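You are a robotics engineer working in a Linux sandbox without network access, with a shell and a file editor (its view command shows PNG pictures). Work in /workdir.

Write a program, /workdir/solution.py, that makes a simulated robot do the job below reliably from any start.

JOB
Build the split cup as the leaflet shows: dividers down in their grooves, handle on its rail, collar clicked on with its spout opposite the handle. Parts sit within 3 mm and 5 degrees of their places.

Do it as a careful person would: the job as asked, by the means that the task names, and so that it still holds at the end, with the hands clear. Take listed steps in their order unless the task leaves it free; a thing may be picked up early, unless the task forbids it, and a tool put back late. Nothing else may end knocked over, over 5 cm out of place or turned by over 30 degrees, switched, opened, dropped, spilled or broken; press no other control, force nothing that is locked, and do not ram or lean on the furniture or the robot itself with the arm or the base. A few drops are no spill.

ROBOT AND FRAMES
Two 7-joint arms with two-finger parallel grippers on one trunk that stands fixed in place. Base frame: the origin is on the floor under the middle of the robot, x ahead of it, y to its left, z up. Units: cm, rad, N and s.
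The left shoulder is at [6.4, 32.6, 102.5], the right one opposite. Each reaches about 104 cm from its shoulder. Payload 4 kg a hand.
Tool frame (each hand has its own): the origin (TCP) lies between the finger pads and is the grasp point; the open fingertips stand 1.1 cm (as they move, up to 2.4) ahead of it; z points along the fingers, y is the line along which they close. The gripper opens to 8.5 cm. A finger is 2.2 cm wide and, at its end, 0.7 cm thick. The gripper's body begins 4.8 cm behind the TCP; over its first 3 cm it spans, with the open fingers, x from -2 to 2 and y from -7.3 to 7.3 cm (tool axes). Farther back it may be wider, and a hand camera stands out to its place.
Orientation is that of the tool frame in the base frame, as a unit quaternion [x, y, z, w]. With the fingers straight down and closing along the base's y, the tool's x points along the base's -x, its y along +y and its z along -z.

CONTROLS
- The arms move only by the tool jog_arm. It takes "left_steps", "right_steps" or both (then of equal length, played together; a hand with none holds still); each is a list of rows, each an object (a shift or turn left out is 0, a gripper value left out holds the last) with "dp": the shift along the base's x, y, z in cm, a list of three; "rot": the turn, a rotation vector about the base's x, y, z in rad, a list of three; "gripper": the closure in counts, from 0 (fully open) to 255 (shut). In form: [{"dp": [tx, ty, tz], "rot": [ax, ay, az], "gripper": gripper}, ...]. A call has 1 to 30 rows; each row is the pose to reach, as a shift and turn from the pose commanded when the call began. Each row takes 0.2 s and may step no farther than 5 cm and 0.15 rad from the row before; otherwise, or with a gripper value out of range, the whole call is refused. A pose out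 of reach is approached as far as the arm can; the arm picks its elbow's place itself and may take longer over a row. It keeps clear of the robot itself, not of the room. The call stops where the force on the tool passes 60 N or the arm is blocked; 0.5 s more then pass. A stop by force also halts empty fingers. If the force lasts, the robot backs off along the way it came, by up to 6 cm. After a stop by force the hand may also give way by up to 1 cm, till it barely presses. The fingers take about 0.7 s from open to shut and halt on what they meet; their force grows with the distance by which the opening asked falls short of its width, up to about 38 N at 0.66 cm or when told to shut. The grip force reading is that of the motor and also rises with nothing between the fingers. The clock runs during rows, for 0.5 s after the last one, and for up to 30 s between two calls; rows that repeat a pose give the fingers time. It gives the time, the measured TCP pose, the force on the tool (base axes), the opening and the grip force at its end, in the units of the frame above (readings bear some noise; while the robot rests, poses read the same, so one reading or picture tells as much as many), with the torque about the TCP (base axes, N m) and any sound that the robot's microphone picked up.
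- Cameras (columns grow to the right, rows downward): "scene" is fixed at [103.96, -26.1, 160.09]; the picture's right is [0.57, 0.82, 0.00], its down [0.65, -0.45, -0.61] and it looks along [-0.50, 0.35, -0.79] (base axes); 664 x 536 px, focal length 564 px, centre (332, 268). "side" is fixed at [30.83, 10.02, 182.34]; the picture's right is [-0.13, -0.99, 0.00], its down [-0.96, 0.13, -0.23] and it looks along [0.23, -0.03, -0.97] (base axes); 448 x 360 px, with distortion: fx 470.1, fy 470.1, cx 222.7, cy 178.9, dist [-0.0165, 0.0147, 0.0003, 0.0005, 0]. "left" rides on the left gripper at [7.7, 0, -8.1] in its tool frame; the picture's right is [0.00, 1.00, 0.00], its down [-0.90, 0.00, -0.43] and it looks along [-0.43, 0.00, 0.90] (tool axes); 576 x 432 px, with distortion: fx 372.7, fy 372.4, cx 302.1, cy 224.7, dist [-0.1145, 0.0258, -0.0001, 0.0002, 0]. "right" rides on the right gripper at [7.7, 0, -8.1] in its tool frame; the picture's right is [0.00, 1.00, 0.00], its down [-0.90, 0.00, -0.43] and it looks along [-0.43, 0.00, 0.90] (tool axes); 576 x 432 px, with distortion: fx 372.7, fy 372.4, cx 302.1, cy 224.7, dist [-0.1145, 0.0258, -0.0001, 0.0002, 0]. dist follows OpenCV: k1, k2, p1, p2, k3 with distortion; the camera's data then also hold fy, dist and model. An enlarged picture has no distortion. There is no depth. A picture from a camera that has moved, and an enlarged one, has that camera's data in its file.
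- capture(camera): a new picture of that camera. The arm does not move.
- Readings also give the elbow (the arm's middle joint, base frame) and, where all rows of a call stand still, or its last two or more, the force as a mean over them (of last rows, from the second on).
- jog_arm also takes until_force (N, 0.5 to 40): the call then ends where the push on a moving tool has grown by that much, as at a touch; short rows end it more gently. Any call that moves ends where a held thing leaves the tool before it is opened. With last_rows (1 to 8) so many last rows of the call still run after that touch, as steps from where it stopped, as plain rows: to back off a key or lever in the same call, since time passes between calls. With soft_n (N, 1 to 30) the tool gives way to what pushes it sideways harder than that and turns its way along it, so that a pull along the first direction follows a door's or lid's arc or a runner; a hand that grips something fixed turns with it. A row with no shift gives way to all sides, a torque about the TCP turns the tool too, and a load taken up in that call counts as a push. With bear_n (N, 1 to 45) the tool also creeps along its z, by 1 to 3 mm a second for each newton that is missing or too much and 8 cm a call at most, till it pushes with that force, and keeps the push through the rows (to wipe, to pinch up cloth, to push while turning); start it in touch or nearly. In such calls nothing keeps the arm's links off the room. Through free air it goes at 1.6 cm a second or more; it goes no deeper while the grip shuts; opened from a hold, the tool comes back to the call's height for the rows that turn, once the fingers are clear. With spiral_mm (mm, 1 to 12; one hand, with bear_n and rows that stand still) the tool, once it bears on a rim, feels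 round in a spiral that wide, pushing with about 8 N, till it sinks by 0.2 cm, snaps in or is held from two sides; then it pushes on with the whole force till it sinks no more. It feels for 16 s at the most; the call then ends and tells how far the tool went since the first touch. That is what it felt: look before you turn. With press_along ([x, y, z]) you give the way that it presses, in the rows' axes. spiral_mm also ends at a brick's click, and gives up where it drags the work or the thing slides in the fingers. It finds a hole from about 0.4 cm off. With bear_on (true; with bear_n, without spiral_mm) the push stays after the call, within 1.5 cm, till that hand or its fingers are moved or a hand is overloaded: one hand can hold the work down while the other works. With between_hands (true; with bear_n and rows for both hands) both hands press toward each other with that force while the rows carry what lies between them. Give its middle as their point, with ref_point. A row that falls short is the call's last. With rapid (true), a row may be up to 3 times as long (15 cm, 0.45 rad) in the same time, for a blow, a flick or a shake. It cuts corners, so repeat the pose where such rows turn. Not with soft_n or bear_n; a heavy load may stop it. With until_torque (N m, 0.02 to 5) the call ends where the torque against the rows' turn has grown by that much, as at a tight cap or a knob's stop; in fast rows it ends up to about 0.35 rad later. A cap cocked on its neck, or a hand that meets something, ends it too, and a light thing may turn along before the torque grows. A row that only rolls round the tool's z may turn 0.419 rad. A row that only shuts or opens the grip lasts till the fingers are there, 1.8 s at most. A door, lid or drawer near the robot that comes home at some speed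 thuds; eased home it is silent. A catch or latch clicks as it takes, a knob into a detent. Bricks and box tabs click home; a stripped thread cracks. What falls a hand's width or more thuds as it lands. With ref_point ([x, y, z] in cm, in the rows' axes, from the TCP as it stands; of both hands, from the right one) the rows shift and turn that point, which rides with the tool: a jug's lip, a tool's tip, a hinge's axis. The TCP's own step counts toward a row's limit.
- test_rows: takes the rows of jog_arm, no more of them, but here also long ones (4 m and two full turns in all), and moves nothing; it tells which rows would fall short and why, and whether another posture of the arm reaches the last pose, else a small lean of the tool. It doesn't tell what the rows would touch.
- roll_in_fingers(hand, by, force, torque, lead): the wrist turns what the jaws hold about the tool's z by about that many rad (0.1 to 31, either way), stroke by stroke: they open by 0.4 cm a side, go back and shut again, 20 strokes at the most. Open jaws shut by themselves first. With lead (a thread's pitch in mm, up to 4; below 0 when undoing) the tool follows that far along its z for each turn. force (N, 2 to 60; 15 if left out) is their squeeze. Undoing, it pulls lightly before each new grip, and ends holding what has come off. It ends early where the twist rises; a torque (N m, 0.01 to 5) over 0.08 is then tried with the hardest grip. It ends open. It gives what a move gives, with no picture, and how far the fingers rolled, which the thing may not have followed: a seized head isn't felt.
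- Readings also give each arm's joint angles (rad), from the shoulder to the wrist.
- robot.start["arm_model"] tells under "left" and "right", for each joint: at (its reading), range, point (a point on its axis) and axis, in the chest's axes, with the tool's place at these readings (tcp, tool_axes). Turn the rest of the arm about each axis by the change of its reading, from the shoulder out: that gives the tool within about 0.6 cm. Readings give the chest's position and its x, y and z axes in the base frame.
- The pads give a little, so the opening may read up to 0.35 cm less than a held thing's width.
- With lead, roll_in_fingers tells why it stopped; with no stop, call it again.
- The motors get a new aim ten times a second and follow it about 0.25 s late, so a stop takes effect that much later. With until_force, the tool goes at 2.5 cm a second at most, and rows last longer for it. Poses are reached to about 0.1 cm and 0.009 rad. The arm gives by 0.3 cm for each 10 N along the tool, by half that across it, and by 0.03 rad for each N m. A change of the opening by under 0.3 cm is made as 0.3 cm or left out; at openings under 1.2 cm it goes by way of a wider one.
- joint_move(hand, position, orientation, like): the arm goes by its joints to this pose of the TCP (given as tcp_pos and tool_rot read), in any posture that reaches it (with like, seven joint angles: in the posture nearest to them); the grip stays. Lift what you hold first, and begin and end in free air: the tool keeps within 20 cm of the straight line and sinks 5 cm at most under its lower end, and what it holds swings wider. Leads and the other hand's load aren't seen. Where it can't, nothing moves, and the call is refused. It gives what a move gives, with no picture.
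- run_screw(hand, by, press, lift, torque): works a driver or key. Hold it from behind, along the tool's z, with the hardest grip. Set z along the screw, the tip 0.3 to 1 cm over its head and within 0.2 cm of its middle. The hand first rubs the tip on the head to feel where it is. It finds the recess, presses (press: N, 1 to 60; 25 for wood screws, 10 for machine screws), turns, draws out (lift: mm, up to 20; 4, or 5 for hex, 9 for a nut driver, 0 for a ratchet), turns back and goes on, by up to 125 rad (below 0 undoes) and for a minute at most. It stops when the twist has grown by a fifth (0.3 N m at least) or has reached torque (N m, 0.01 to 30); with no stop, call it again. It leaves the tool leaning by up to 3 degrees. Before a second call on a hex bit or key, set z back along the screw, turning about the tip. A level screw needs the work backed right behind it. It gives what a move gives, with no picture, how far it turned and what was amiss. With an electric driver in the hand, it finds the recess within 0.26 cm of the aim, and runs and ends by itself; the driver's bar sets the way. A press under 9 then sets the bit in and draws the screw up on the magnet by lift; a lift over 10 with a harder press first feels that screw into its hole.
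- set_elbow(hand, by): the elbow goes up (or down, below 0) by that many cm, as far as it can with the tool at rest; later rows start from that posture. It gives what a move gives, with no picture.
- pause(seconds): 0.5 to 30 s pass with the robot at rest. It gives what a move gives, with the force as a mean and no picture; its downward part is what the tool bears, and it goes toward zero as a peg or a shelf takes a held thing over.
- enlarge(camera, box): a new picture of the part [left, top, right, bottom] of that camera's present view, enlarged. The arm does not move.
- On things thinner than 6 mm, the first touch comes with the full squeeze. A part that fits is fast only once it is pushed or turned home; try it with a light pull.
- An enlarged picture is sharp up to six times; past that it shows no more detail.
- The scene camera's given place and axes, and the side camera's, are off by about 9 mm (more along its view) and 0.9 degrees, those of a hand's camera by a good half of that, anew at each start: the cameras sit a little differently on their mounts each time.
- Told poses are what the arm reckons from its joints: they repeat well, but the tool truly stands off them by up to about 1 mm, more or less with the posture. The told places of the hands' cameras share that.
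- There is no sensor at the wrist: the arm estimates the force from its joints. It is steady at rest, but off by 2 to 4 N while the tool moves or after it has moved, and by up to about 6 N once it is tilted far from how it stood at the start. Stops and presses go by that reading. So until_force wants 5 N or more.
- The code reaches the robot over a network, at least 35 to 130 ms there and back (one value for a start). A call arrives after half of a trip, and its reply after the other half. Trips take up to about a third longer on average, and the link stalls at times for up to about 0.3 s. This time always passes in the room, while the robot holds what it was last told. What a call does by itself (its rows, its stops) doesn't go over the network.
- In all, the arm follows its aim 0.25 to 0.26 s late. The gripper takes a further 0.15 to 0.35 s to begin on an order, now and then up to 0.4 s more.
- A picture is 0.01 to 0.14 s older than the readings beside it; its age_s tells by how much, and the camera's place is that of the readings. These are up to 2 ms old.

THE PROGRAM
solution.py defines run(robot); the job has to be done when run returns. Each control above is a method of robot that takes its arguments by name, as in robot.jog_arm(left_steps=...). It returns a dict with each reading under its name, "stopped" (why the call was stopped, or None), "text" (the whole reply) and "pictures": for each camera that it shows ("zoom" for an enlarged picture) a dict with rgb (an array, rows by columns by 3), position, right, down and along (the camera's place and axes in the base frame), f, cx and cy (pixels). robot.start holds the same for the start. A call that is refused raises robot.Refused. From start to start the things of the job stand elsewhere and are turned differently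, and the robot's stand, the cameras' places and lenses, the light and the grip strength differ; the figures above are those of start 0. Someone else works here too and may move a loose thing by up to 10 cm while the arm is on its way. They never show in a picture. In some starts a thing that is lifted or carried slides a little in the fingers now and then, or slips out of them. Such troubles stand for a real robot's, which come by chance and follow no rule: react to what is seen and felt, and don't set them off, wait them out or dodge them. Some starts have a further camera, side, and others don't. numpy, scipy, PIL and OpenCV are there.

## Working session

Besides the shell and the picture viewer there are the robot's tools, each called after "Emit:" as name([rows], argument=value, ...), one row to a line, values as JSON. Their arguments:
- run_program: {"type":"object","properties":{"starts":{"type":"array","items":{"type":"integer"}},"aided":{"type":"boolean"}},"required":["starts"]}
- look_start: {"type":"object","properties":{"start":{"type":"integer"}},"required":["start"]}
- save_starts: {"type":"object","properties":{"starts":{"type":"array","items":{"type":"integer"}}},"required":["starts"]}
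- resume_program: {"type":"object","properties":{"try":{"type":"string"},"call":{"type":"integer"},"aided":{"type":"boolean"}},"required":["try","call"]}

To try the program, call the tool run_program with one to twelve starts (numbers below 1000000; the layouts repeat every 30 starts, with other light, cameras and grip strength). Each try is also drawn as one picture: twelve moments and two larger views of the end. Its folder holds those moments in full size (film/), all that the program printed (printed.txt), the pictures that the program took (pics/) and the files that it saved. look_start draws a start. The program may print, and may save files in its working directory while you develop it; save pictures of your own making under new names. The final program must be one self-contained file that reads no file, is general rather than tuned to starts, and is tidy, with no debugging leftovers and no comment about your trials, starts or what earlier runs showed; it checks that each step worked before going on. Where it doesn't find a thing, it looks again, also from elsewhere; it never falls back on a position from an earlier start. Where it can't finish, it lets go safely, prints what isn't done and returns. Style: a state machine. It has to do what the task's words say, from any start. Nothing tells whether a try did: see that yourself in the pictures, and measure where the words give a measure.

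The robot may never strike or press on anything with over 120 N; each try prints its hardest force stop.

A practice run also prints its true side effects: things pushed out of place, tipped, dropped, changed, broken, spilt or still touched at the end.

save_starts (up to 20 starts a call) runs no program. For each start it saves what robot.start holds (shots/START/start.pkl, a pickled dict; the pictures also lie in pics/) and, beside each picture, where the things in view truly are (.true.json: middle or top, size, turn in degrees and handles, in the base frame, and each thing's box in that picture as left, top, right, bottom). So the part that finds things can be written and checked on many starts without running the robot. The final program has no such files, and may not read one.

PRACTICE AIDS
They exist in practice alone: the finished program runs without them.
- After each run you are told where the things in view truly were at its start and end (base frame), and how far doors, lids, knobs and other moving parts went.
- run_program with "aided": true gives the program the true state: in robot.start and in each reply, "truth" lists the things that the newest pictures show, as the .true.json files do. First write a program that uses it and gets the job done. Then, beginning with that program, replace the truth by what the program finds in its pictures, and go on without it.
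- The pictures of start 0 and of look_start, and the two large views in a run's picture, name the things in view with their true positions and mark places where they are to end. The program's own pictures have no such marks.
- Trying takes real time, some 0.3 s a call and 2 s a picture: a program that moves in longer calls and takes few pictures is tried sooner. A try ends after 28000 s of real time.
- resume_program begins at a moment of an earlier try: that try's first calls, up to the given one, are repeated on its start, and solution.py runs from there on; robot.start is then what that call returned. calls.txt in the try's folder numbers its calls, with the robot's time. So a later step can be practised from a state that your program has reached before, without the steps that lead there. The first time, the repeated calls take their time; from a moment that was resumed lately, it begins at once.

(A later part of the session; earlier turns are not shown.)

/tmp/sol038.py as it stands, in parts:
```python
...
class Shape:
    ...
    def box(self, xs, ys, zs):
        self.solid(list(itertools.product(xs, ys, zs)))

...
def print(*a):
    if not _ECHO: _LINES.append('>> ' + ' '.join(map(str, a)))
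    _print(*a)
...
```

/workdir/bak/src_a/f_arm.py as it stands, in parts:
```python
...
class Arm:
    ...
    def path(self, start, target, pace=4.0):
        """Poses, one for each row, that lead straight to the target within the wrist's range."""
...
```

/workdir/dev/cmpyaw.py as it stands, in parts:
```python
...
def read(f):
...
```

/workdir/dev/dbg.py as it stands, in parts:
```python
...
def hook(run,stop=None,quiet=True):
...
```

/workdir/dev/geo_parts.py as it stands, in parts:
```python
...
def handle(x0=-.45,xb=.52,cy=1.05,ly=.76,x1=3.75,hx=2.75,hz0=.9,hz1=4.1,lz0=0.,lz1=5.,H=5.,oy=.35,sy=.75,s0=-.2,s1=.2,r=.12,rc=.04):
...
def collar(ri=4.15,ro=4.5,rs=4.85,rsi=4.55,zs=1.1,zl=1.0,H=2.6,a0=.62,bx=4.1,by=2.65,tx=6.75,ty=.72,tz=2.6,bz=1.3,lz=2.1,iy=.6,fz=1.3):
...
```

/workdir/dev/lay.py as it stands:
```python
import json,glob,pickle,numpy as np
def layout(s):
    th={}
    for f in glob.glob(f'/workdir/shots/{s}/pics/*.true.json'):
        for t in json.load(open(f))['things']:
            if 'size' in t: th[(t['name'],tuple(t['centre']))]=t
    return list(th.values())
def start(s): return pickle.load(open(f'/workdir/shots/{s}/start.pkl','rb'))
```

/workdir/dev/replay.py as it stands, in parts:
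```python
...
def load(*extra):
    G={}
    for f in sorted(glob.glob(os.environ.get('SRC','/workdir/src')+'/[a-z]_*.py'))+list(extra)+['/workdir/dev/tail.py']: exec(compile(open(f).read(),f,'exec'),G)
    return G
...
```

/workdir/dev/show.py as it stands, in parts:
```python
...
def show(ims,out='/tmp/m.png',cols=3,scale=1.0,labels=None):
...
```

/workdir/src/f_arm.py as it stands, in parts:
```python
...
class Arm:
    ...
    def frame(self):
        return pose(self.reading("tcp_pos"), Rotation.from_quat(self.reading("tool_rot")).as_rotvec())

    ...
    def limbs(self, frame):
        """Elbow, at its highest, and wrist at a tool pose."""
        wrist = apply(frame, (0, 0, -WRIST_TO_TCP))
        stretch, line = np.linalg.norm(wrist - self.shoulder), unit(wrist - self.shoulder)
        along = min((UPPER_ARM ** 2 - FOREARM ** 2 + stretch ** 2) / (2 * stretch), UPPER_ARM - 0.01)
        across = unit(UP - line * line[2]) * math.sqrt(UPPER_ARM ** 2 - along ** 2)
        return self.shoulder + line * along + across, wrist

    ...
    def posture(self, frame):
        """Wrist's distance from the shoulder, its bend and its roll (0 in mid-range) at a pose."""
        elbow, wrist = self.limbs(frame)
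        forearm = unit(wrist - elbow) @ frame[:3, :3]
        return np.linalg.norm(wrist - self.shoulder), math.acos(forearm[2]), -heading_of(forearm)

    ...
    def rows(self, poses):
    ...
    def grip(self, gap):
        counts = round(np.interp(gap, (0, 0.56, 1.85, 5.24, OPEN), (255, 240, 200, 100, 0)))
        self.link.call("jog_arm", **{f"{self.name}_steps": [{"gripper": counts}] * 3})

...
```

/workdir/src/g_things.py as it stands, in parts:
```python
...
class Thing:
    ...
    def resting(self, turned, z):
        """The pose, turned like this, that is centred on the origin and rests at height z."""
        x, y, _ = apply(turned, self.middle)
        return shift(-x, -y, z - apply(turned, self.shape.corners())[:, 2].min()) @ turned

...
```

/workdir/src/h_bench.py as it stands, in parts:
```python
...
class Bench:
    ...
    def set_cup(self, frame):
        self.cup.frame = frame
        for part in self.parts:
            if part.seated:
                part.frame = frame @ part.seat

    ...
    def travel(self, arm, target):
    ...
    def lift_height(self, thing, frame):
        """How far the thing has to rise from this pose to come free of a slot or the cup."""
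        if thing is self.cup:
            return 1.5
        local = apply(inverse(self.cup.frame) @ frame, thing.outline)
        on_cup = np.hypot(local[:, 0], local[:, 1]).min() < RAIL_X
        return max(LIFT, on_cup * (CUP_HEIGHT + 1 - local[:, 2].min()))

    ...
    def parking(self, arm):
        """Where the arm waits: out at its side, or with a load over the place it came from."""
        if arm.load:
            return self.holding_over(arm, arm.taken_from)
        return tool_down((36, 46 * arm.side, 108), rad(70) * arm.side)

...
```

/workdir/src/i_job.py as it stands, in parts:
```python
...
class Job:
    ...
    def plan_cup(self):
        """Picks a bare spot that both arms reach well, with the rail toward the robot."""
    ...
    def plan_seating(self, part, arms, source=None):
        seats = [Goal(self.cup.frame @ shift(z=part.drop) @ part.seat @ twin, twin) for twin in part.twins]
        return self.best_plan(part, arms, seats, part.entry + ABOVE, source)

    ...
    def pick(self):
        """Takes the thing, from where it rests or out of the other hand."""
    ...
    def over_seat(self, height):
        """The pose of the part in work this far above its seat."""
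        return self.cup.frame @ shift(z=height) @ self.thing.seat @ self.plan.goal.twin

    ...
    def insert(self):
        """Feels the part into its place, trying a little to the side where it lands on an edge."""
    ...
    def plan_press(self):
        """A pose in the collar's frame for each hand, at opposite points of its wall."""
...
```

View /workdir/runs/041_start101/film.png

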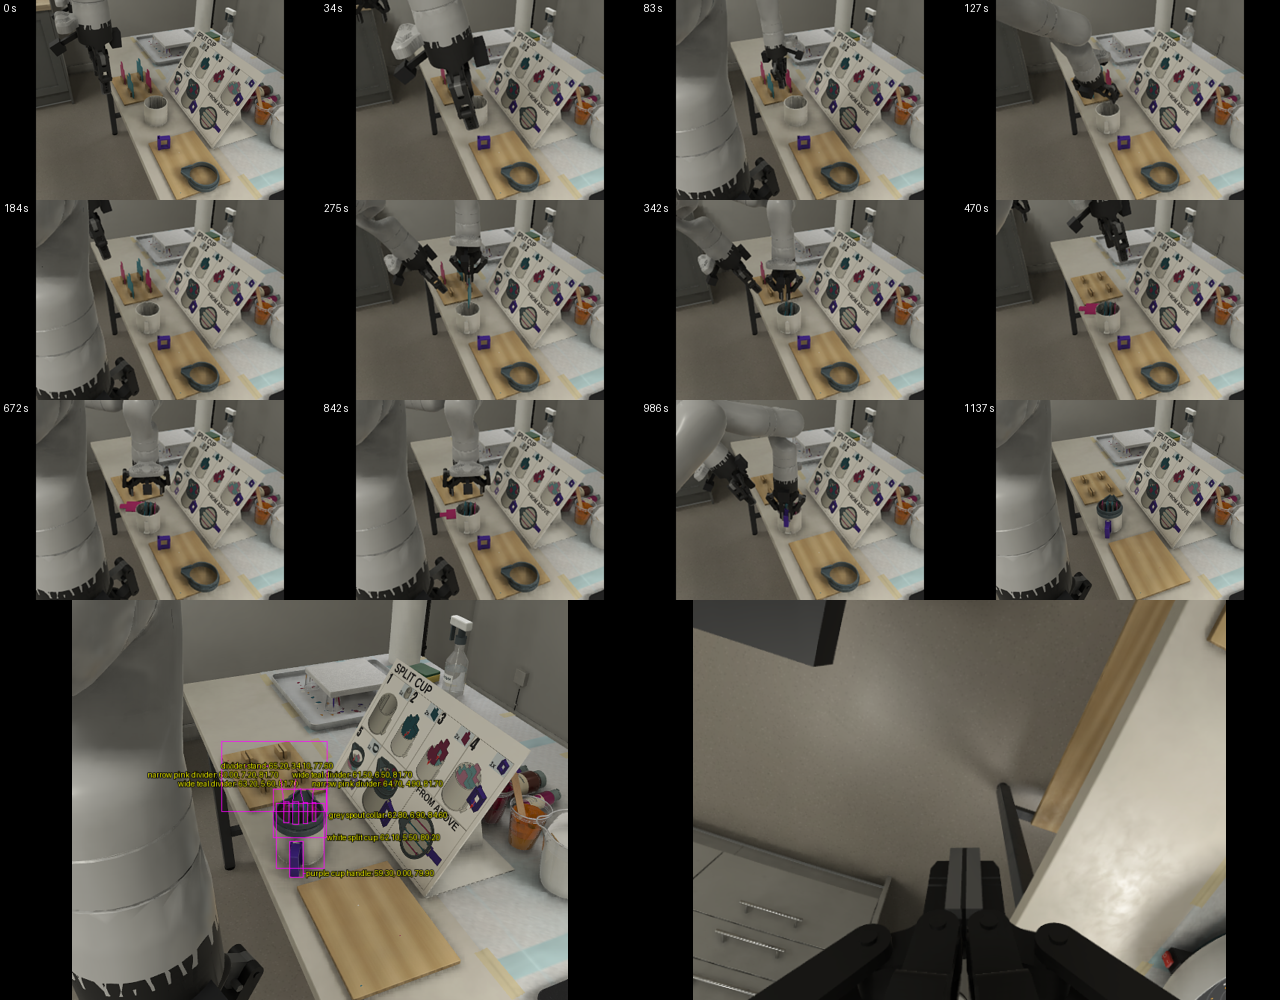

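```bash
cd /workdir && head -c 1500 runs/041_start101/calls.txt; cat dev/show.py; ls runs/040_start67/pics | head -80 | tr '\n' ' '
```

```text
1 6.6 s joint_move
2 8.5 s joint_move
3 8.7 s test_rows
4 8.8 s test_rows
5 11.4 s jog_arm
6 12.7 s jog_arm
7 12.8 s test_rows
8 15.6 s jog_arm
9 15.8 s enlarge
10 15.9 s test_rows
11 18.3 s jog_arm
12 18.4 s enlarge
13 18.6 s test_rows
14 20.2 s jog_arm
15 20.3 s enlarge
16 20.5 s test_rows
17 20.7 s test_rows
18 23.6 s jog_arm
19 24.9 s jog_arm
20 25.0 s test_rows
21 28.8 s jog_arm
22 28.9 s enlarge
23 29.1 s test_rows
24 31.5 s jog_arm
25 31.7 s enlarge
26 31.8 s test_rows
27 34.2 s jog_arm
28 34.4 s enlarge
29 38.8 s test_rows
30 38.9 s test_rows
31 41.1 s jog_arm
32 41.3 s test_rows
33 45.3 s jog_arm
34 45.5 s enlarge
35 45.7 s test_rows
36 47.9 s jog_arm
37 48.1 s enlarge
38 48.3 s test_rows
39 50.4 s jog_arm
40 50.5 s enlarge
41 50.8 s test_rows
42 53.2 s jog_arm
43 53.4 s enlarge
44 53.7 s test_rows
45 56.0 s jog_arm
46 56.2 s enlarge
47 56.5 s test_rows
48 59.4 s jog_arm
49 59.5 s enlarge
50 59.8 s test_rows
51 61.8 s jog_arm
52 62.0 s enlarge
53 78.4 s jog_arm
54 78.6 s test_rows
55 83.4 s jog_arm
56 86.4 s jog_arm
57 86.6 s enlarge
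58 87.5 s jog_arm
59 90.0 s jog_arm
60 91.9 s jog_arm
61 93.1 s jog_arm
62 93.3 s test_rows
63 97.9 s jog_arm
64 99.7 s jog_arm
65 102.2 s jog_arm
66 103.9 s jog_arm
67 105.1 s jog_arm
68 105.3 s test_rows
69 106.6 s jog_arm
70 106.7 s test_rows
71 111.4 s jog_arm
72 112.8 s jog_arm
73 113.0 s test_rows
74 116.9 s jog_arm
75 117.1 s enlarge
76 117.3 s test_rows
77 119.4 s jog_arm
78 119.5 s enlarge
79 119.8 s test_rows
80 121.1 s jog_armimport sys,pickle
from PIL import Image, ImageDraw
def show(ims,out='/tmp/m.png',cols=3,scale=1.0,labels=None):
    ims=[Image.fromarray(i) for i in ims]
    w=int(max(i.width for i in ims)*scale); h=int(max(i.height for i in ims)*scale)
    W=Image.new('RGB',(cols*w,(len(ims)+cols-1)//cols*h))
    for k,i in enumerate(ims):
        i=i.resize((int(i.width*scale),int(i.height*scale)),Image.LANCZOS)
        ImageDraw.Draw(i).text((3,3),str(labels[k] if labels else k),fill=(255,255,0))
        W.paste(i,((k%cols)*w,(k//cols)*h))
    W.save(out)
if __name__=='__main__':
    L=pickle.load(open(sys.argv[1],'rb'))
    I=[int(x) for x in sys.argv[4].split(',')]
    show([L[i]['rgb'] for i in I],cols=int(sys.argv[2]),scale=float(sys.argv[3]),labels=[f"{i} {L[i]['tag']}" for i in I])
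000_left.json 000_left.png 000_right.json 000_right.png 000_scene.json 000_scene.png 000_side.json 000_side.png 011_zoom.json 011_zoom.png 016_zoom.json 016_zoom.png 020_zoom.json 020_zoom.png 029_zoom.json 029_zoom.png 032_zoom.json 032_zoom.png 036_zoom.json 036_zoom.png 040_zoom.json 040_zoom.png 043_zoom.json 043_zoom.png 047_zoom.json 047_zoom.png 050_zoom.json 050_zoom.png 054_zoom.json 054_zoom.png 057_zoom.json 057_zoom.png 061_zoom.json 061_zoom.png 066_zoom.json 066_zoom.png 092_zoom.json 092_zoom.png 096_zoom.json 096_zoom.png 099_zoom.json 099_zoom.png 1001_zoom.json 1001_zoom.png 1004_zoom.json 1004_zoom.png 102_zoom.json 102_zoom.png 106_zoom.json 106_zoom.png 109_zoom.json 109_zoom.png 112_zoom.json 112_zoom.png 118_zoom.json 118_zoom.png 121_zoom.json 121_zoom.png 125_zoom.json 125_zoom.png 142_zoom.json 142_zoom.png 143_zoom.json 143_zoom.png 146_zoom.json 146_zoom.png 147_zoom.json 147_zoom.png 156_zoom.json 156_zoom.png 157_zoom.json 157_zoom.png 165_zoom.json 165_zoom.png 168_zoom.json 168_zoom.png 172_zoom.json 172_zoom.png 189_zoom.json 189_zoom.png 
```

```bash
cd /workdir && ls shots | tr '\n' ' '; python3 - <<'E'
import sys,re,glob; sys.path.insert(0,'dev')
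from lay import *
for s in range(30):
    L=layout(s); g=lambda n:[t for t in L if n in t['name']]
    e=[re.findall(r'edge ([\d.]+) foot ([\d.]+)',open(f).read())[-1:] for f in glob.glob('runs/0[2-4]*/notes.txt') if int(f.split('start')[1].split('/')[0])%30==s]
    e=[x[0] for x in e if x]
    print(s,[round(float(v),1) for v in e[-1]] if e else None,'leaf',[(t['centre'],t['size']) for t in g('leaflet')],'div',len(g('divider'))-len(g('stand')),np.mean([t['centre'] for t in g('divider') if 'stand' not in t['name']],0).round(1)[:2],'board',[(t['centre'][:2],t['yaw']) for t in g('parts board')],'cup',[t['centre'][:2] for t in g('white split')],len(g('handle')),len(g('collar')))
E
python3 - <<'E'
import sys; sys.path.insert(0,'/workdir/dev')
import os; os.environ['LOOSE']='1'
import dbg
G,f=dbg.hook('040_start61',140)
b=G['job'].bench; print(b.leaflet,b.edge,b.table,b.cup.frame); print([ (a.shoulder,a.tool_to_camera) for a in b.arms])
E
```

```text
0 1 10 11 12 13 14 15 16 17 18 19 2 20 21 22 23 24 25 26 27 28 29 3 4 5 6 7 8 9 0 [49.0, 72.0] leaf [] div 4 [61.4 36.6] board [([59.7, -12.1], -89.0)] cup [[65.1, 11.1]] 1 1
1 [49.3, 71.5] leaf [([82.5, 7.0, 89.5], [42.0, 19.3, 26.5])] div 4 [61.3 31.9] board [([61.2, -17.3], -89.0)] cup [[62.2, 8.4]] 1 1
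2 [54.2, 77.2] leaf [] div 4 [66.2 41.6] board [] cup [[71.4, 17.1]] 1 1
3 [54.3, 78.1] leaf [] div 4 [65.4 21.4] board [([66.1, -26.6], -94.0)] cup [[68.0, -4.8]] 1 1
4 [49.2, 73.4] leaf [] div 4 [60.8 34.1] board [([60.2, -10.2], -89.0)] cup [[64.5, 11.3]] 1 1
5 [59.4, 82.0] leaf [] div 4 [71.5 39.5] board [([72.2, -5.5], -90.0)] cup [[75.0, 18.4]] 1 1
6 [49.3, 72.7] leaf [] div 4 [62.4 34.5] board [] cup [[64.5, 13.9]] 1 1
7 [54.1, 78.3] leaf [] div 4 [66.  21.5] board [([67.0, -21.2], -91.0)] cup [[67.2, 0.0]] 1 1
8 [54.2, 77.6] leaf [] div 4 [65.8 31.6] board [] cup [[68.2, 10.7]] 1 1
9 [49.1, 72.9] leaf [] div 4 [61.3 17.3] board [([61.4, -25.3], -89.0)] cup [[63.0, -3.9]] 1 1
10 [44.4, 69.8] leaf [([77.5, -3.0, 89.5], [42.0, 19.3, 26.5])] div 4 [56.4 19.1] board [([56.4, -25.5], -93.0)] cup [[60.5, -5.6]] 1 1
11 [54.4, 77.4] leaf [] div 4 [65.3 33.8] board [([67.2, -15.5], -90.0)] cup [[66.0, 9.1]] 1 1
12 [54.0, 76.6] leaf [] div 4 [66.3 24.2] board [([66.7, -25.2], -91.0)] cup [[68.8, -1.3]] 1 1
13 [54.2, 77.2] leaf [] div 4 [66.  25.8] board [([67.2, -20.5], -90.0)] cup [[69.6, -0.1]] 1 1
14 [44.2, 66.8] leaf [([77.5, 7.0, 89.5], [42.0, 19.3, 26.5])] div 4 [56.6 33.1] board [([55.8, -13.0], -90.0)] cup [[59.3, 9.0]] 1 1
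15 [49.5, 72.1] leaf [] div 4 [61.6 40.4] board [([61.9, -6.2], -91.0)] cup [[63.7, 15.8]] 1 1
16 [49.0, 72.4] leaf [] div 4 [61.  24.8] board [([62.2, -20.5], -90.0)] cup [[62.4, 3.2]] 1 1
17 [54.2, 77.6] leaf [] div 4 [66.5 33. ] board [([65.8, -17.0], -90.0)] cup [[68.9, 8.4]] 1 1
18 [44.0, 67.8] leaf [([77.5, -3.0, 89.5], [42.0, 19.3, 26.5])] div 4 [56.4 20.9] board [([57.2, -25.5], -90.0)] cup [[56.4, -3.3]] 1 1
19 [49.1, 72.1] leaf [] div 4 [61.  25.7] board [([60.5, -19.5], -92.0)] cup [[62.8, 3.4]] 1 1
20 [49.9, 72.1] leaf [] div 4 [60.7 32.5] board [([62.2, -15.5], -90.0)] cup [[60.9, 8.4]] 1 1
21 [59.1, 83.7] leaf [] div 4 [72.4 29.5] board [([70.9, -17.4], -85.0)] cup [[71.2, 4.9]] 1 1
22 [54.3, 78.1] leaf [] div 4 [67.2 39.6] board [([67.2, -5.5], -90.0)] cup [[67.8, 17.1]] 1 1
23 [49.1, 71.3] leaf [] div 4 [61.5 32.6] board [([61.0, -7.3], -90.0)] cup [[63.3, 13.2]] 1 1
24 [44.1, 67.9] leaf [([77.5, 2.0, 89.5], [42.0, 19.3, 26.5])] div 4 [56.2 25.2] board [([57.2, -20.5], -90.0)] cup [[57.1, 4.3]] 1 1
25 [49.1, 72.5] leaf [] div 4 [61.1 40. ] board [([61.6, -9.6], -89.0)] cup [[64.1, 16.3]] 1 1
26 [54.3, 77.7] leaf [] div 4 [66.2 24.8] board [([67.2, -20.5], -90.0)] cup [[69.6, 4.4]] 1 1
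27 [44.0, 67.0] leaf [([77.5, 17.0, 89.5], [42.0, 19.3, 26.5])] div 4 [55.2 36.9] board [([55.6, -8.5], -87.0)] cup [[60.9, 16.9]] 1 1
28 [54.2, 77.2] leaf [] div 4 [66.6 38.8] board [([65.3, -6.5], -87.0)] cup [[67.0, 15.9]] 1 1
29 [59.2, 82.6] leaf [] div 4 [70.7 26.2] board [] cup [[72.1, 4.0]] 1 1
end
(array([-0.87,  0.04,  0.49]), np.float64(25.516047435189307)) 48.90265782366055 75.97740344020133 [[-0.43  0.9  -0.   56.03]
 [-0.9  -0.43 -0.    2.03]
 [-0.    0.    1.   75.99]
 [ 0.    0.    0.    1.  ]]
[(array([  5.77,  33.48, 102.48]), array([[ 0.  , -0.9 , -0.43,  7.66],
       [ 1.  ,  0.  ,  0.  , -0.1 ],
       [-0.  , -0.43,  0.9 , -8.1 ],
       [ 0.  ,  0.  ,  0.  ,  1.  ]])), (array([  6.1 , -33.53, 102.48]), array([[-0.  , -0.9 , -0.43,  7.63],
       [ 1.  , -0.  ,  0.  , -0.02],
       [-0.  , -0.43,  0.9 , -8.12],
       [ 0.  ,  0.  ,  0.  ,  1.  ]]))]
```

```bash
cd /workdir && python3 - <<'E'
import sys; sys.path.insert(0,'dev')
from show import show
import glob,numpy as np
from PIL import Image
fs=sorted(glob.glob('runs/040_start67/pics/*zoom.png'),key=lambda f:int(f.split('/')[-1].split('_')[0]))
gs=sorted(glob.glob('runs/040_start55/pics/*zoom.png'),key=lambda f:int(f.split('/')[-1].split('_')[0]))
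sel=fs[-2:]+[g for g in gs if 255<int(g.split('/')[-1].split('_')[0])<300][-6:]
show([np.array(Image.open(f).convert('RGB')) for f in sel],cols=4,scale=0.65,labels=[f[-24:] for f in sel])
E
```

```text
(no output)
```

View /tmp/m.png

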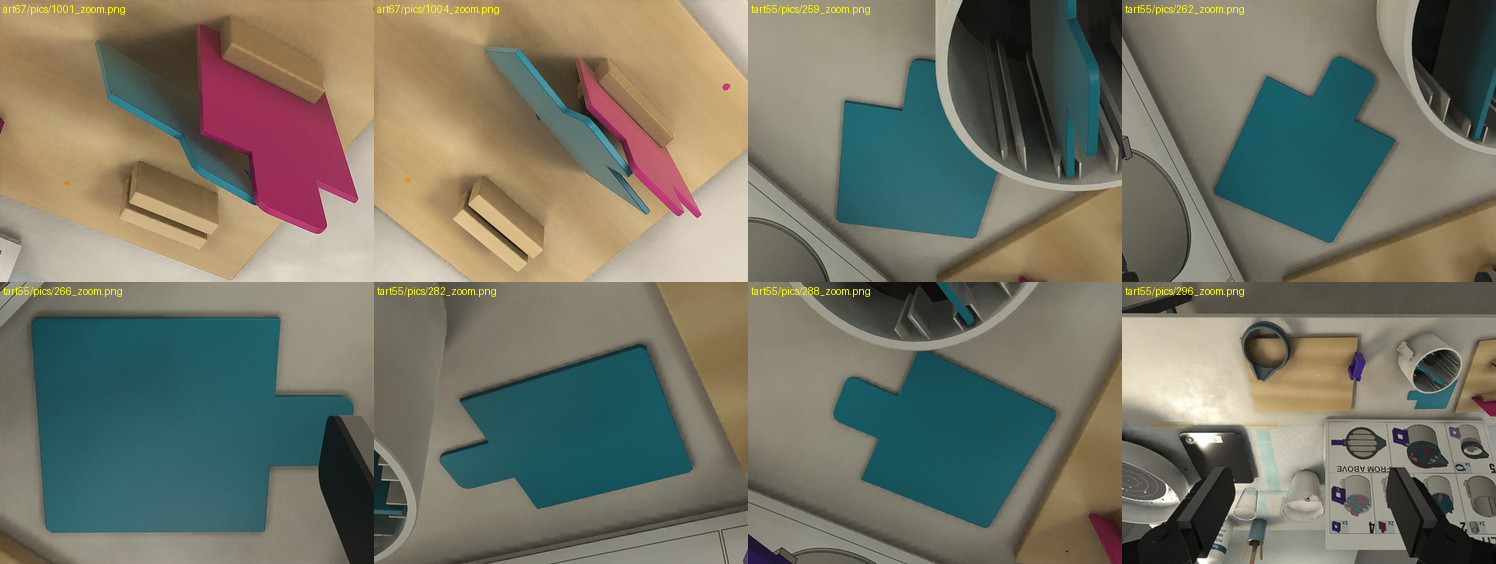

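```bash
cd /workdir && cat > dev/world.py <<'E'
"""A Job for each layout, built from the saved truth, with a kinematic stand-in for the robot."""
import os; os.environ['OMP_NUM_THREADS']=os.environ['OPENBLAS_NUM_THREADS']='1'
import sys,math,numpy as np; sys.path.insert(0,'/workdir/dev')
from replay import load
from lay import start,layout
from scipy.spatial.transform import Rotation as Rot
G=load(); G['note']=lambda *a:None
pose,shift,spin,apply,inverse,rad,UP=[G[k] for k in 'pose shift spin apply inverse rad UP'.split()]
class Refused(Exception): pass
class Fake:
    Refused=Refused
    def __init__(s,n):
        s.start=start(n); s.r={k:v for k,v in s.start.items() if k not in('pictures','arm_model')}; s.r.update(text='',stopped=None); s.rows=[]
    def place(s,arm,f):
        h=arm.name; s.r={**s.r,h+'_tcp_pos':f[:3,3],h+'_tool_rot':Rot.from_matrix(f[:3,:3]).as_quat(),h+'_elbow':arm.limbs(f)[0],h+'_joint angles':[0]*6+[arm.side*arm.posture(f)[2]]}
        arm.link.readings=s.r
    def joint_move(s,hand,position,orientation,like):
        s.place(s.arms[hand],G['tool_down'](position,0)); return s.r
    def test_rows(s,**k): return {'text':'every row is in reach'}
    def set_elbow(s,**k): return s.r
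    def jog_arm(s,**k):
        for h in('left','right'):
            a=s.arms[h]; f0=a.frame
            for row in k.get(h+'_steps',[]):
                f=pose(turn=row.get('rot',(0,0,0)))@f0; f[:3,3]=f0[:3,3]+row.get('dp',0); s.rows.append(f)
                if 'gripper' in row: s.r={**s.r,h+'_finger_gap':float(np.interp(-row['gripper'],(-255,-240,-200,-100,0),(0,0.56,1.85,5.24,8.52)))}
            if h+'_steps' in k: s.place(a,f)
        return s.r
def world(n):
    L=layout(n); g=lambda k:[t for t in L if k in t['name']]
    R=Fake(n); job=G['Job'](R); b=job.bench; R.arms={a.name:a for a in b.arms}; job.R=R
    D=[t for t in g('divider') if 'stand' not in t['name']]; c=np.mean([t['centre'] for t in D],0)
    b.table=76.0; b.edge=round((c[0]-12-44)/5)*5+44.1; foot=b.edge+23.4
    nrm=np.array([-0.87,0,0.493]); b.leaflet=(nrm,-nrm@[foot,0,76])
    cup=g('white split')[0]; b.set_cup(pose([*cup['centre'][:2],76],UP*rad(cup['yaw'])))
    B=g('parts board'); B=(B[0]['centre'][:2],B[0]['yaw']) if B else ([b.edge+12.5,c[1]-47],-90)
    job.boards=[pose([c[0]-0.25,c[1],76],UP*rad(D[0]['yaw'])),pose([*B[0],76],UP*rad(B[1]))]
    b.grid=G['Grid']((b.edge,-60),(foot,60),0.5); P=np.stack([b.grid.x,b.grid.y,0*b.grid.x],-1)
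    b.wood=np.any([(np.abs(apply(inverse(f),P)[...,:2])<(12.1,9.1)).all(-1) for f in job.boards],0)
    for col in('teal','pink'):
        for p,t in zip([d for d in b.dividers if d.tint==col],sorted(g(col),key=lambda t:t['centre'][0])): p.frame=pose([*t['centre'][:2],76.9],UP*rad(t['yaw']))
    b.slots=[d.frame.copy() for d in b.dividers]
    h=g('handle')[0]; b.handle.frame=shift(*h['centre'][:2])@b.handle.resting(spin(z=rad(h['yaw']))@spin(x=rad(90*(h['centre'][2]<78.3))),h['foot_top_z'][0])
    h=g('collar')[0]; b.collar.frame=shift(*h['centre'][:2])@b.collar.resting(spin(z=rad(h['yaw']+180)),76.9)
    job.calibrated=list(b.arms); job.thing=job.cup; park(job)
    job.plan_cup(); b.set_cup(job.cup.seat)
    return job
def park(job):
    for a in job.bench.arms:
        a.load=None; a.aim=job.bench.parking(a); job.R.place(a,a.aim); a.grip(8.52)
def take(job,part,plan):
    """Puts the fake arm where it is after the pick."""
    b,a=job.bench,plan.arm; a.grip(plan.grasp.width)
    a.load,a.grasp,a.taken_from,a.least_gap,a.in_hand=part,plan.grasp,part.frame,0,inverse(plan.grasp.held)
    a.aim=shift(z=b.lift_height(part,part.frame))@part.frame@plan.grasp.frame; job.R.place(a,a.aim); part.frame=a.aim@a.in_hand
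def carry(job,part,plan):
    """The part's poses, row by row, on its way to the seat."""
    job.thing,job.plan=part,plan; f0=part.frame; take(job,part,plan); a=plan.arm; job.R.rows=[a.aim]
    try: job.bench.travel(a,job.over_seat(part.entry+G['ABOVE'])@inverse(a.in_hand)); return [f@a.in_hand for f in job.R.rows]
    finally: part.frame=f0; park(job)
def seat(job,part): part.seated=True; job.bench.set_cup(job.cup.frame)
if __name__=='__main__':
    for n in map(int,sys.argv[1:]) if len(sys.argv)>1 else range(30):
        job=world(n); b=job.bench; out=f"{n:2d} edge {b.edge:.0f} cup +{job.cup.frame[0,3]-b.edge:.1f} y {job.cup.frame[1,3]:.0f} {job.plan.cost:.1f}|"
        for p in b.parts:
            pl=job.plan_seating(p,b.arms)
            if pl:
                try: rows=carry(job,p,pl); x=[f[0,3]-b.edge for f in rows]; out+=f" {pl.arm.name[0]}{pl.cost:.1f} w{pl.grasp.width:.1f} n{len(rows)} x{np.mean(x):.0f}|"
                except G['Setback']: out+=' NOWAY|'
            else: out+=' NONE|'
            seat(job,p)
        try: job.plan_press()
        except G['Setback']: out+=' NOPRESS'
        print(out,flush=True)
E
time python3 dev/world.py
```

```text
 0 edge 49 cup +7.0 y 7 0.0| l0.0 w0.2 n24 x13| l0.3 w0.2 n30 x10| l0.4 w0.2 n28 x13| l0.4 w0.2 n22 x10| r0.0 w1.6 n22 x10| r1.2 w0.9 n43 x13|
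 1 edge 49 cup +7.0 y 2 0.0| l0.0 w0.2 n24 x13| l0.3 w0.2 n30 x10| l0.4 w0.2 n29 x12| l0.4 w0.2 n22 x10| r0.1 w1.6 n23 x11| r0.5 w0.9 n39 x13|
 2 edge 54 cup +7.0 y 19 0.0| l0.0 w0.2 n21 x13| l0.3 w0.2 n17 x11| l0.4 w0.2 n26 x12| l0.4 w0.2 n20 x8| l0.0 w1.6 n6 x5| r1.7 w0.9 n32 x14|
 3 edge 54 cup +7.0 y -1 0.0| l1.1 w0.2 n34 x12| l0.5 w0.2 n26 x10| l1.9 w2.6 n26 x12| l0.5 w0.2 n19 x8| r0.0 w1.6 n20 x5| r0.5 w0.9 n36 x14|
 4 edge 49 cup +7.0 y 9 0.0| l0.0 w0.2 n22 x13| l0.3 w0.2 n18 x11| l0.4 w0.2 n29 x13| l0.4 w0.2 n20 x8| l0.0 w1.6 n23 x12| r0.5 w0.9 n40 x13|
 5 edge 59 cup +7.0 y 15 0.0| l0.1 w0.2 n19 x11| l2.3 w2.6 n26 x11| l1.3 w0.2 n25 x13| l2.0 w2.6 n19 x8| l1.0 w1.6 n18 x12| r1.7 w0.9 n32 x13|
 6 edge 49 cup +7.0 y 13 0.0| l0.0 w0.2 n21 x14| l0.3 w0.2 n16 x12| l0.4 w0.2 n25 x13| l0.4 w0.2 n20 x9| l0.0 w1.6 n24 x10| r0.5 w0.9 n32 x11|
 7 edge 54 cup +7.0 y -1 0.9| l1.2 w0.2 n32 x12| l0.5 w0.2 n17 x11| l1.9 w2.6 n26 x12| l0.7 w0.2 n20 x8| r0.0 w1.6 n22 x13| r0.5 w0.9 n33 x14|
 8 edge 54 cup +7.0 y 8 0.0| l0.0 w0.2 n19 x11| l0.3 w0.2 n27 x10| l0.4 w0.2 n26 x12| l0.4 w0.2 n19 x8| r0.0 w1.6 n33 x12| r0.5 w0.9 n33 x14|
 9 edge 49 cup +7.0 y -4 0.0| l0.0 w0.2 n15 x11| l0.3 w0.2 n26 x11| l0.8 w0.2 n45 x12| l0.4 w0.2 n19 x8| r0.0 w1.6 n8 x7| r0.5 w0.9 n38 x13|
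10 edge 44 cup +7.0 y -3 0.0| l0.0 w0.2 n16 x11| l0.3 w0.2 n16 x11| l0.4 w0.2 n25 x13| l0.4 w0.2 n20 x8| r0.0 w1.6 n10 x5| r0.5 w0.9 n30 x14|
11 edge 54 cup +7.0 y 6 0.0| l0.0 w0.2 n23 x13| l0.3 w0.2 n29 x10| l0.4 w0.2 n30 x13| l0.4 w0.2 n21 x10| r0.0 w1.6 n15 x6| r0.5 w0.9 n37 x10|
12 edge 54 cup +7.0 y 0 0.0| l0.9 w0.2 n44 x11| l0.4 w0.2 n18 x11| l1.9 w2.6 n27 x12| l0.7 w0.2 n21 x8| NONE| r0.5 w0.9 n28 x14|
13 edge 54 cup +7.0 y 5 0.4| l0.0 w0.2 n15 x10| l0.3 w0.2 n16 x11| l0.9 w0.2 n24 x12| l0.5 w0.2 n19 x8| r0.0 w1.6 n6 x5| r0.5 w0.9 n32 x12|
14 edge 44 cup +7.0 y 6 0.0| l0.0 w0.2 n23 x13| l0.3 w0.2 n19 x11| l0.4 w0.2 n27 x13| l0.4 w0.2 n21 x8| r0.0 w1.6 n16 x12| r0.5 w0.9 n41 x13|
15 edge 49 cup +7.0 y 18 0.0| l0.0 w0.2 n15 x10| l0.3 w0.2 n25 x11| l0.4 w0.2 n24 x13| l0.4 w0.2 n19 x8| l0.0 w1.6 n10 x4| r0.7 w0.9 n33 x9|
16 edge 49 cup +7.0 y 0 0.0| l0.0 w0.2 n19 x10| l0.3 w0.2 n26 x10| l0.4 w0.2 n26 x13| l0.4 w0.2 n18 x8| r0.0 w1.6 n21 x13| r0.5 w0.9 n43 x13|
17 edge 54 cup +7.0 y 2 0.0| l0.0 w0.2 n25 x13| l0.3 w0.2 n31 x10| l1.1 w0.2 n55 x12| l0.4 w0.2 n22 x10| r0.0 w1.6 n7 x8| r0.5 w0.9 n27 x11|
18 edge 44 cup +7.0 y -1 0.0| l0.0 w0.2 n17 x12| l0.3 w0.2 n16 x11| l0.4 w0.2 n27 x12| l0.4 w0.2 n21 x8| r0.2 w1.6 n40 x10| NONE|
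19 edge 49 cup +7.0 y 1 0.0| l0.0 w0.2 n22 x13| l0.3 w0.2 n18 x11| l0.4 w0.2 n27 x12| l0.4 w0.2 n20 x8| NONE| r0.5 w0.9 n32 x11|
20 edge 49 cup +7.0 y 7 0.0| l0.0 w0.2 n22 x13| l0.3 w0.2 n18 x11| l0.4 w0.2 n26 x12| l0.4 w0.2 n21 x8| l0.0 w1.6 n15 x6| r0.5 w0.9 n39 x12|
21 edge 59 cup +7.0 y 7 0.1| l1.7 w2.6 n21 x14| l2.0 w2.6 n17 x12| l2.0 w2.6 n26 x13| l2.5 w2.6 n19 x9| r0.0 w1.6 n6 x5| r0.7 w0.9 n31 x13|
22 edge 54 cup +7.0 y 14 0.0| l0.0 w0.2 n22 x14| l0.5 w0.2 n18 x12| l0.4 w0.2 n26 x13| l0.4 w0.2 n20 x8| l1.4 w1.6 n33 x10| l0.7 w0.9 n28 x13|
23 edge 49 cup +7.0 y 12 0.0| l0.0 w0.2 n18 x11| l0.3 w0.2 n16 x11| l0.4 w0.2 n25 x13| l0.4 w0.2 n19 x9| l0.0 w1.6 n28 x5| r0.5 w0.9 n32 x14|
24 edge 44 cup +7.0 y 4 0.0| l0.0 w0.2 n18 x11| l0.3 w0.2 n16 x11| l0.4 w0.2 n25 x12| l0.4 w0.2 n20 x9| r0.0 w1.6 n12 x13| l1.1 w0.9 n31 x11|
25 edge 49 cup +7.0 y 16 0.0| l0.0 w0.2 n18 x12| l0.3 w0.2 n17 x11| l0.4 w0.2 n27 x12| l0.4 w0.2 n21 x8| l0.0 w1.6 n12 x8| l0.5 w0.9 n32 x12|
26 edge 54 cup +7.0 y 0 0.1| l0.3 w0.2 n22 x13| l0.3 w0.2 n18 x11| l1.9 w0.2 n50 x13| l0.4 w0.2 n20 x8| r0.0 w1.6 n21 x12| r0.5 w0.9 n31 x12|
27 edge 44 cup +7.0 y 11 0.0| l0.0 w0.2 n22 x13| l0.3 w0.2 n28 x10| l0.4 w0.2 n28 x12| l0.4 w0.2 n20 x10| l0.0 w1.6 n16 x12| r0.5 w0.9 n30 x14|
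28 edge 54 cup +7.0 y 13 0.0| l0.0 w0.2 n22 x14| l0.4 w0.2 n18 x11| l0.4 w0.2 n27 x13| l0.4 w0.2 n21 x8| l0.2 w1.6 n23 x13| r0.7 w0.9 n29 x13|
29 edge 59 cup +7.0 y 0 0.4| l2.1 w2.6 n23 x13| l1.8 w2.6 n28 x10| l2.6 w2.6 n29 x13| l2.0 w2.6 n20 x8| r0.0 w1.6 n24 x5| r0.5 w0.9 n35 x13|
real	6m1.274s
user	5m56.933s
sys	0m0.303s
```

```bash
cd /workdir && cat > dev/phys.py <<'E'
"""Rough rigid-body drops of one part into a static scene, many at once."""
from world import *
import itertools
def boxes_of(thing):
    return [(np.array(s).min(0),np.array(s).max(0)) for s in thing.shape.solids]
def edge_points(lo,hi,step,thin=0.3):
    lo,hi=np.array(lo,float),np.array(hi,float); m=(hi-lo)<thin; c=(lo+hi)/2
    lo=np.where(m,c,lo+R0); hi=np.where(m,c,hi-R0); P=[]
    for ax in range(3):
        o=[a for a in range(3) if a!=ax]
        for u,v in itertools.product((lo[o[0]],hi[o[0]]),(lo[o[1]],hi[o[1]])):
            t=np.linspace(lo[ax],hi[ax],int(np.ceil((hi[ax]-lo[ax])/step))+1); p=np.zeros((len(t),3)); p[:,ax]=t; p[:,o[0]]=u; p[:,o[1]]=v; P.append(p)
    return np.unique(np.vstack(P).round(4),axis=0)
R0=0.11
def scene(job,part):
    b=job.bench; B=[]; Q=[]
    def add(f,lo,hi,step=None):
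        lo,hi=np.array(lo,float),np.array(hi,float); B.append((f@pose((lo+hi)/2),(hi-lo)/2))
        if step: Q.append(apply(f,edge_points(lo,hi,step)))
    add(np.eye(4),(b.edge,-90,70),(140,90,76)); Q.append(np.c_[np.full(400,b.edge+R0),np.linspace(-50,70,400),np.full(400,76-R0)])
    for f in job.boards: add(f,(-12,-9,-3),(12,9,0.9),0.35)
    for f in b.slots: add(f,(-2.2,-1.1,-2),(2.2,1.1,2.4),0.2)
    n,o=b.leaflet; add(pose((-(o+n[2]*76)/n[0],job.cup.frame[1,3],76),(0,math.asin(n[2]),0)),(0,-21,-3),(4,21,30))
    for t in b.dividers+[b.handle]:
        if t is not part:
            for lo,hi in (boxes_of(t) if t in b.dividers else [(t.box.min(0),t.box.max(0))]): add(t.frame,lo,hi,0.2)
    for a in np.arange(16)*math.pi/8:
        add(job.cup.frame@spin(z=a),(4.12,-0.89,-1),(4.46,0.89,8.5))
        if part is b.handle: add(b.collar.frame@spin(z=a),(4.1,-0.9,-1),(4.6,0.9,2.6))
    t=np.linspace(0,2*math.pi,140); Q.append(apply(job.cup.frame,np.c_[4.35*np.cos(t),4.35*np.sin(t),0*t+8.39]))
    Q=np.vstack(Q); Q=Q[Q[:,2]>75.8]
    return np.array([f for f,_ in B]),np.array([h for _,h in B]),Q
def sdf(p,h):
    q=np.abs(p)-h; o=np.maximum(q,0); d=np.sqrt((o*o).sum(-1)); m=q.max(-1)
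    n=np.where((m>0)[:,None],o/np.maximum(d,1e-9)[:,None],q==m[:,None])*np.sign(p)
    return np.where(m>0,d,m),n
def cross(a,b): return np.stack([a[:,1]*b[:,2]-a[:,2]*b[:,1],a[:,2]*b[:,0]-a[:,0]*b[:,2],a[:,0]*b[:,1]-a[:,1]*b[:,0]],1)
def drop(job,part,frames,vel,rng,T=1.1,dt=2e-4):
    F,H,Q=scene(job,part); own=boxes_of(part) if part in job.bench.dividers else [(np.array((-0.45,-1.04,0)),np.array((0.52,1.04,5))),(np.array((0.3,-0.8,0.06)),np.array((3.78,0.8,4.94)))]
    S=np.vstack([rng.uniform(lo,hi,(int(np.prod(hi-lo)*400),3)) for lo,hi in boxes_of(part)]); com=S.mean(0); com[1]=0; S=S-com
    I=np.eye(3)*(S*S).sum(1).mean()-S.T@S/len(S); I=np.diag(I).copy()
    P=np.vstack([edge_points(lo,hi,1.0 if part in job.bench.dividers else 2.0) for lo,hi in own])-com
    OC=np.array([(lo+hi)/2-com for lo,hi in own]); OH=np.array([(hi-lo)/2 for lo,hi in own])
    N=len(frames); Rm=np.array([f[:3,:3] for f in frames]); x=np.array([apply(f,com) for f in frames]); v=np.array(vel,float)+rng.normal(0,1.5,(N,3)); w=rng.normal(0,0.7,(N,3))
    mu=rng.uniform(0.4,0.9,N); zeta=rng.uniform(0.25,0.6,N); om=700; live=np.ones(N,bool); calm=np.zeros(N)
    for outer in range(int(T/dt/12)):
        calm=np.where(np.linalg.norm(v,axis=1)+5*np.linalg.norm(w,axis=1)<1.2,calm+1,0); live&=(x[:,2]>66)&(calm<40); L=np.flatnonzero(live)
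        if not len(L): break
        v[~live]=0; w[~live]=0; mar=(0.15+(np.linalg.norm(v,axis=1)+7*np.linalg.norm(w,axis=1))*dt*16)[L]
        W=np.einsum('nij,pj->npi',Rm[L],P)+x[L,None]
        cl=np.einsum('bji,nbj->nbi',F[:,:3,:3],x[L,None]-F[:,:3,3]); ni,bi=np.nonzero((np.abs(cl)-H).max(-1)<8)
        loc=(W[ni]-F[bi,None,:3,3])@F[bi,:3,:3]; k,pi=np.nonzero((np.abs(loc)-H[bi,None]).max(-1)<mar[ni,None]+R0); n1,b1,p1=L[ni[k]],bi[k],P[pi]
        FR,Ft,Hh=F[b1,:3,:3],F[b1,:3,3],H[b1]
        loc=(Q[None]-x[L,None])@Rm[L]; ni,qi=np.nonzero(np.abs(loc[...,1])<OH[:,1].max()+mar[:,None]+R0)
        k,oi=np.nonzero((np.abs(loc[ni,qi][:,None]-OC)-OH).max(-1)<mar[ni,None]+R0); n2,q2,oc,oh=L[ni[k]],Q[qi[k]],OC[oi],OH[oi]
        nn=np.r_[n1,n2]
        for _ in range(12):
            r1=np.einsum('kij,kj->ki',Rm[n1],p1); d1,m1=sdf(np.einsum('kji,kj->ki',FR,r1+x[n1]-Ft),Hh); m1=np.einsum('kij,kj->ki',FR,m1)
            r2=q2-x[n2]; R2=Rm[n2]; d2,m2=sdf(np.einsum('kji,kj->ki',R2,r2)-oc,oh); m2=-np.einsum('kij,kj->ki',R2,m2)
            pen=R0-np.r_[d1,d2]; a=pen>0; n=nn[a]; r=np.vstack([r1,r2])[a]; m=np.vstack([m1,m2])[a]; pen=pen[a]
            u=v[n]+cross(w[n],r); un=(u*m).sum(1); ut=u-un[:,None]*m; cnt=np.bincount(n,minlength=N)[n]
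            fn=np.maximum(0,om*om*pen-2*zeta[n]*om*un)/cnt
            f=fn[:,None]*m-ut*np.minimum(mu[n]*fn/np.maximum(np.sqrt((ut*ut).sum(1)),1e-9),1100/cnt)[:,None]; tq=cross(r,f)
            Fs=np.stack([np.bincount(n,f[:,i],N) for i in range(3)],1); Ts=np.stack([np.bincount(n,tq[:,i],N) for i in range(3)],1)
            v+=dt*(Fs-UP*981)*live[:,None]; wb=np.einsum('nji,nj->ni',Rm,w); wb+=dt*(np.einsum('nji,nj->ni',Rm,Ts)-cross(wb,wb*I))/I; w=np.einsum('nij,nj->ni',Rm,wb)
            x+=dt*v; Rm=Rot.from_rotvec(w*dt).as_matrix()@Rm
    out=[]
    for R_,c in zip(Rm,x):
        f=np.eye(4); f[:3,:3]=R_; f[:3,3]=c-R_@com; out.append(f)
    return out
if __name__=='__main__':
    import pickle,time
    res=[]; rng=np.random.default_rng(1); N=int(os.environ.get('N',30))
    for n in map(int,sys.argv[2:]):
        job=world(n); b=job.bench; line=f'{n} cup +{job.cup.frame[0,3]-b.edge:.1f}:'; t0=time.time()
        for k,p in enumerate(b.parts[:5]):
            pl=job.plan_seating(p,b.arms)
            if pl:
                rows=carry(job,p,pl); idx=rng.integers(1,len(rows),N)
                out=drop(job,p,[rows[i] for i in idx],[(rows[i][:3,3]-rows[i-1][:3,3])*5 for i in idx],rng)
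                res+=[dict(n=n,k=k,cup=job.cup.frame,rows=len(rows),at=rows[i],rest=f,edge=b.edge) for i,f in zip(idx,out)]
                line+=f' {sum(apply(f,p.middle)[2]<75 for f in out)}/{N}'
            seat(job,p)
        print(line,round(time.time()-t0),'s',flush=True); pickle.dump(res,open(sys.argv[1],'wb'))
E
mkdir -p /tmp/ph; (timeout 550 python3 dev/phys.py /tmp/ph/a0.pkl 0 2 4 6 8 10 12 14 & timeout 550 python3 dev/phys.py /tmp/ph/a1.pkl 1 3 5 7 9 11 13 15; wait)
```

```text
0 cup +7.0: 0/30 0/30 0/30 0/30 0/30 18 s
1 cup +7.0: 0/30 0/30 0/30 0/30 0/30 19 s
2 cup +7.0: 0/30 0/30 0/30 7/30 11/30 17 s
3 cup +7.0: 0/30 1/30 0/30 10/30 7/30 21 s
4 cup +7.0: 0/30 0/30 0/30 6/30 2/30 18 s
5 cup +7.0: 1/30 0/30 0/30 6/30 0/30 20 s
6 cup +7.0: 0/30 0/30 0/30 7/30 0/30 18 s
7 cup +7.0: 0/30 0/30 0/30 10/30 1/30 17 s
8 cup +7.0: 0/30 0/30 0/30 12/30 1/30 20 s
9 cup +7.0: 0/30 0/30 0/30 8/30 3/30 22 s
10 cup +7.0: 0/30 0/30 0/30 8/30 16/30 17 s
11 cup +7.0: 0/30 0/30 0/30 1/30 1/30 19 s
12 cup +7.0: 0/30 0/30 0/30 7/30 15 s
13 cup +7.0: 0/30 0/30 0/30 5/30 5/30 19 s
14 cup +7.0: 0/30 0/30 0/30 7/30 3/30 17 s
15 cup +7.0: 0/30 2/30 0/30 8/30 8/30 21 s
```

```bash
cd /workdir && cat > dev/phstat.py <<'E'
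from world import *
import pickle
np.set_printoptions(suppress=True,precision=1,linewidth=170)
R=sum((pickle.load(open(f,'rb')) for f in sys.argv[1:]),[]); parts=world(0).bench.parts
for r in R:
    p=parts[r['k']]; r['c']=apply(r['rest'],p.middle); r['c0']=apply(r['at'],p.middle); r['floor']=r['c'][2]<75; r['x']=r['c0'][0]-r['edge']; r['z']=r['at'][2,3]-76
    r['tilt']=math.degrees(math.acos(np.clip(r['rest'][2,2],-1,1)))
for name,ks in(('div',range(4)),('handle',[4])):
    S=[r for r in R if r['k'] in ks]; print(name,len(S),'floor',np.mean([r['floor'] for r in S]).round(3),'weighted',np.average([r['floor'] for r in S],weights=[r['rows'] for r in S]).round(3),'rows',np.mean([r['rows'] for r in S]).round(1),[np.mean([r['floor'] for r in S if r['k']==k]).round(3).item() for k in ks])
    for z0,z1 in((0,7.5),(7.5,30)):
        print(' z',z0,[f"{x}:{sum(r['floor'] for r in S if x<=r['x']<x+1 and z0<=r['z']<z1)}/{sum(1 for r in S if x<=r['x']<x+1 and z0<=r['z']<z1)}" for x in range(2,15)])
    d=[np.linalg.norm((r['c']-r['c0'])[:2]) for r in S if not r['floor']]; print(' moved pct',np.percentile(d,[10,25,50,75,90,99]),'tilt',np.histogram([r['tilt'] for r in S if not r['floor']],[0,5,30,60,85,95,181])[0])
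E
cd dev; python3 phstat.py /tmp/ph/a?.pkl; python3 - <<'E'
from world import *
np.set_printoptions(suppress=True,precision=1,linewidth=170)
for n in (2,10):
    job=world(n); b=job.bench
    G['note']=lambda *a: print('  ',*a) if a[0]=='route' else None
    for p in b.parts:
        pl=job.plan_seating(p,b.arms); print(p.name); carry(job,p,pl); seat(job,p)
    G['note']=lambda *a:None
E
```

```text
div 1920 floor 0.055 weighted 0.047 rows 23.2 [0.002, 0.006, 0.0, 0.212]
 z 0 ['2:0/0', '3:0/0', '4:0/0', '5:19/33', '6:18/32', '7:15/49', '8:1/47', '9:1/122', '10:0/139', '11:0/116', '12:0/154', '13:0/95', '14:0/80']
 z 7.5 ['2:0/0', '3:0/0', '4:0/38', '5:21/102', '6:18/88', '7:9/98', '8:2/75', '9:1/114', '10:1/63', '11:0/44', '12:0/131', '13:0/59', '14:0/7']
 moved pct [ 2.8  4.   5.5  7.2  9.2 11.4] tilt [  8 128 260 294 962 162]
handle 450 floor 0.129 weighted 0.086 rows 17.1 [0.129]
 z 0 ['2:0/0', '3:7/10', '4:3/27', '5:0/1', '6:2/16', '7:1/8', '8:0/3', '9:0/1', '10:0/28', '11:0/47', '12:0/38', '13:0/6', '14:0/4']
 z 7.5 ['2:0/0', '3:0/0', '4:40/123', '5:1/42', '6:2/16', '7:1/10', '8:1/14', '9:0/9', '10:0/8', '11:0/13', '12:0/9', '13:0/0', '14:0/0']
 moved pct [0.7 2.  3.8 5.  5.7 7.2] tilt [ 81  14  15  21 231  30]
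teal divider
   route [[8.2, 35.6, 16.8], [16.4, 25.5, 16.8], [16.4, 25.5, 16.8], [16.4, 25.5, 22.2], [7.8, 18.6, 22.2]]
teal divider
   route [[16.0, 47.7, 16.8], [6.2, 19.4, 22.2]]
pink divider
   route [[7.5, 47.2, 16.8], [15.1, 23.4, 16.8], [15.1, 23.4, 16.8], [15.1, 23.4, 22.2], [9.4, 17.9, 22.2]]
pink divider
   route [[16.7, 36.1, 16.8], [6.9, 30.9, 16.8], [6.9, 30.9, 16.8], [6.9, 30.9, 22.2], [4.6, 20.1, 22.2]]
handle
   route [[3.6, 4.3, 11.1], [3.9, 12.3, 14.5]]
collar
   route [[16.6, -19.3, 9.3], [15.5, 4.3, 9.3], [15.5, 4.3, 9.3], [15.5, 4.3, 17.8], [6.1, 14.7, 17.8], [6.1, 14.7, 14.8]]
teal divider
   route [[7.9, 13.4, 16.8], [12.5, 6.6, 16.8], [12.5, 6.6, 22.2], [7.8, -3.4, 22.2]]
teal divider
   route [[16.6, 24.8, 16.8], [6.2, -2.6, 22.2]]
pink divider
   route [[8.1, 25.0, 16.8], [15.3, 1.3, 16.8], [15.3, 1.3, 16.8], [15.3, 1.3, 22.2], [9.4, -4.1, 22.2]]
pink divider
   route [[16.4, 13.2, 16.8], [7.1, 8.8, 16.8], [7.1, 8.8, 16.8], [7.1, 8.8, 22.2], [4.6, -1.9, 22.2]]
handle
   route [[3.6, -26.8, 11.1], [3.9, -9.7, 14.5]]
collar
   route [[11.4, -39.0, 9.0], [12.1, -10.9, 9.0], [12.1, -10.9, 17.5], [5.1, -7.0, 17.5], [5.1, -7.0, 14.5]]
```

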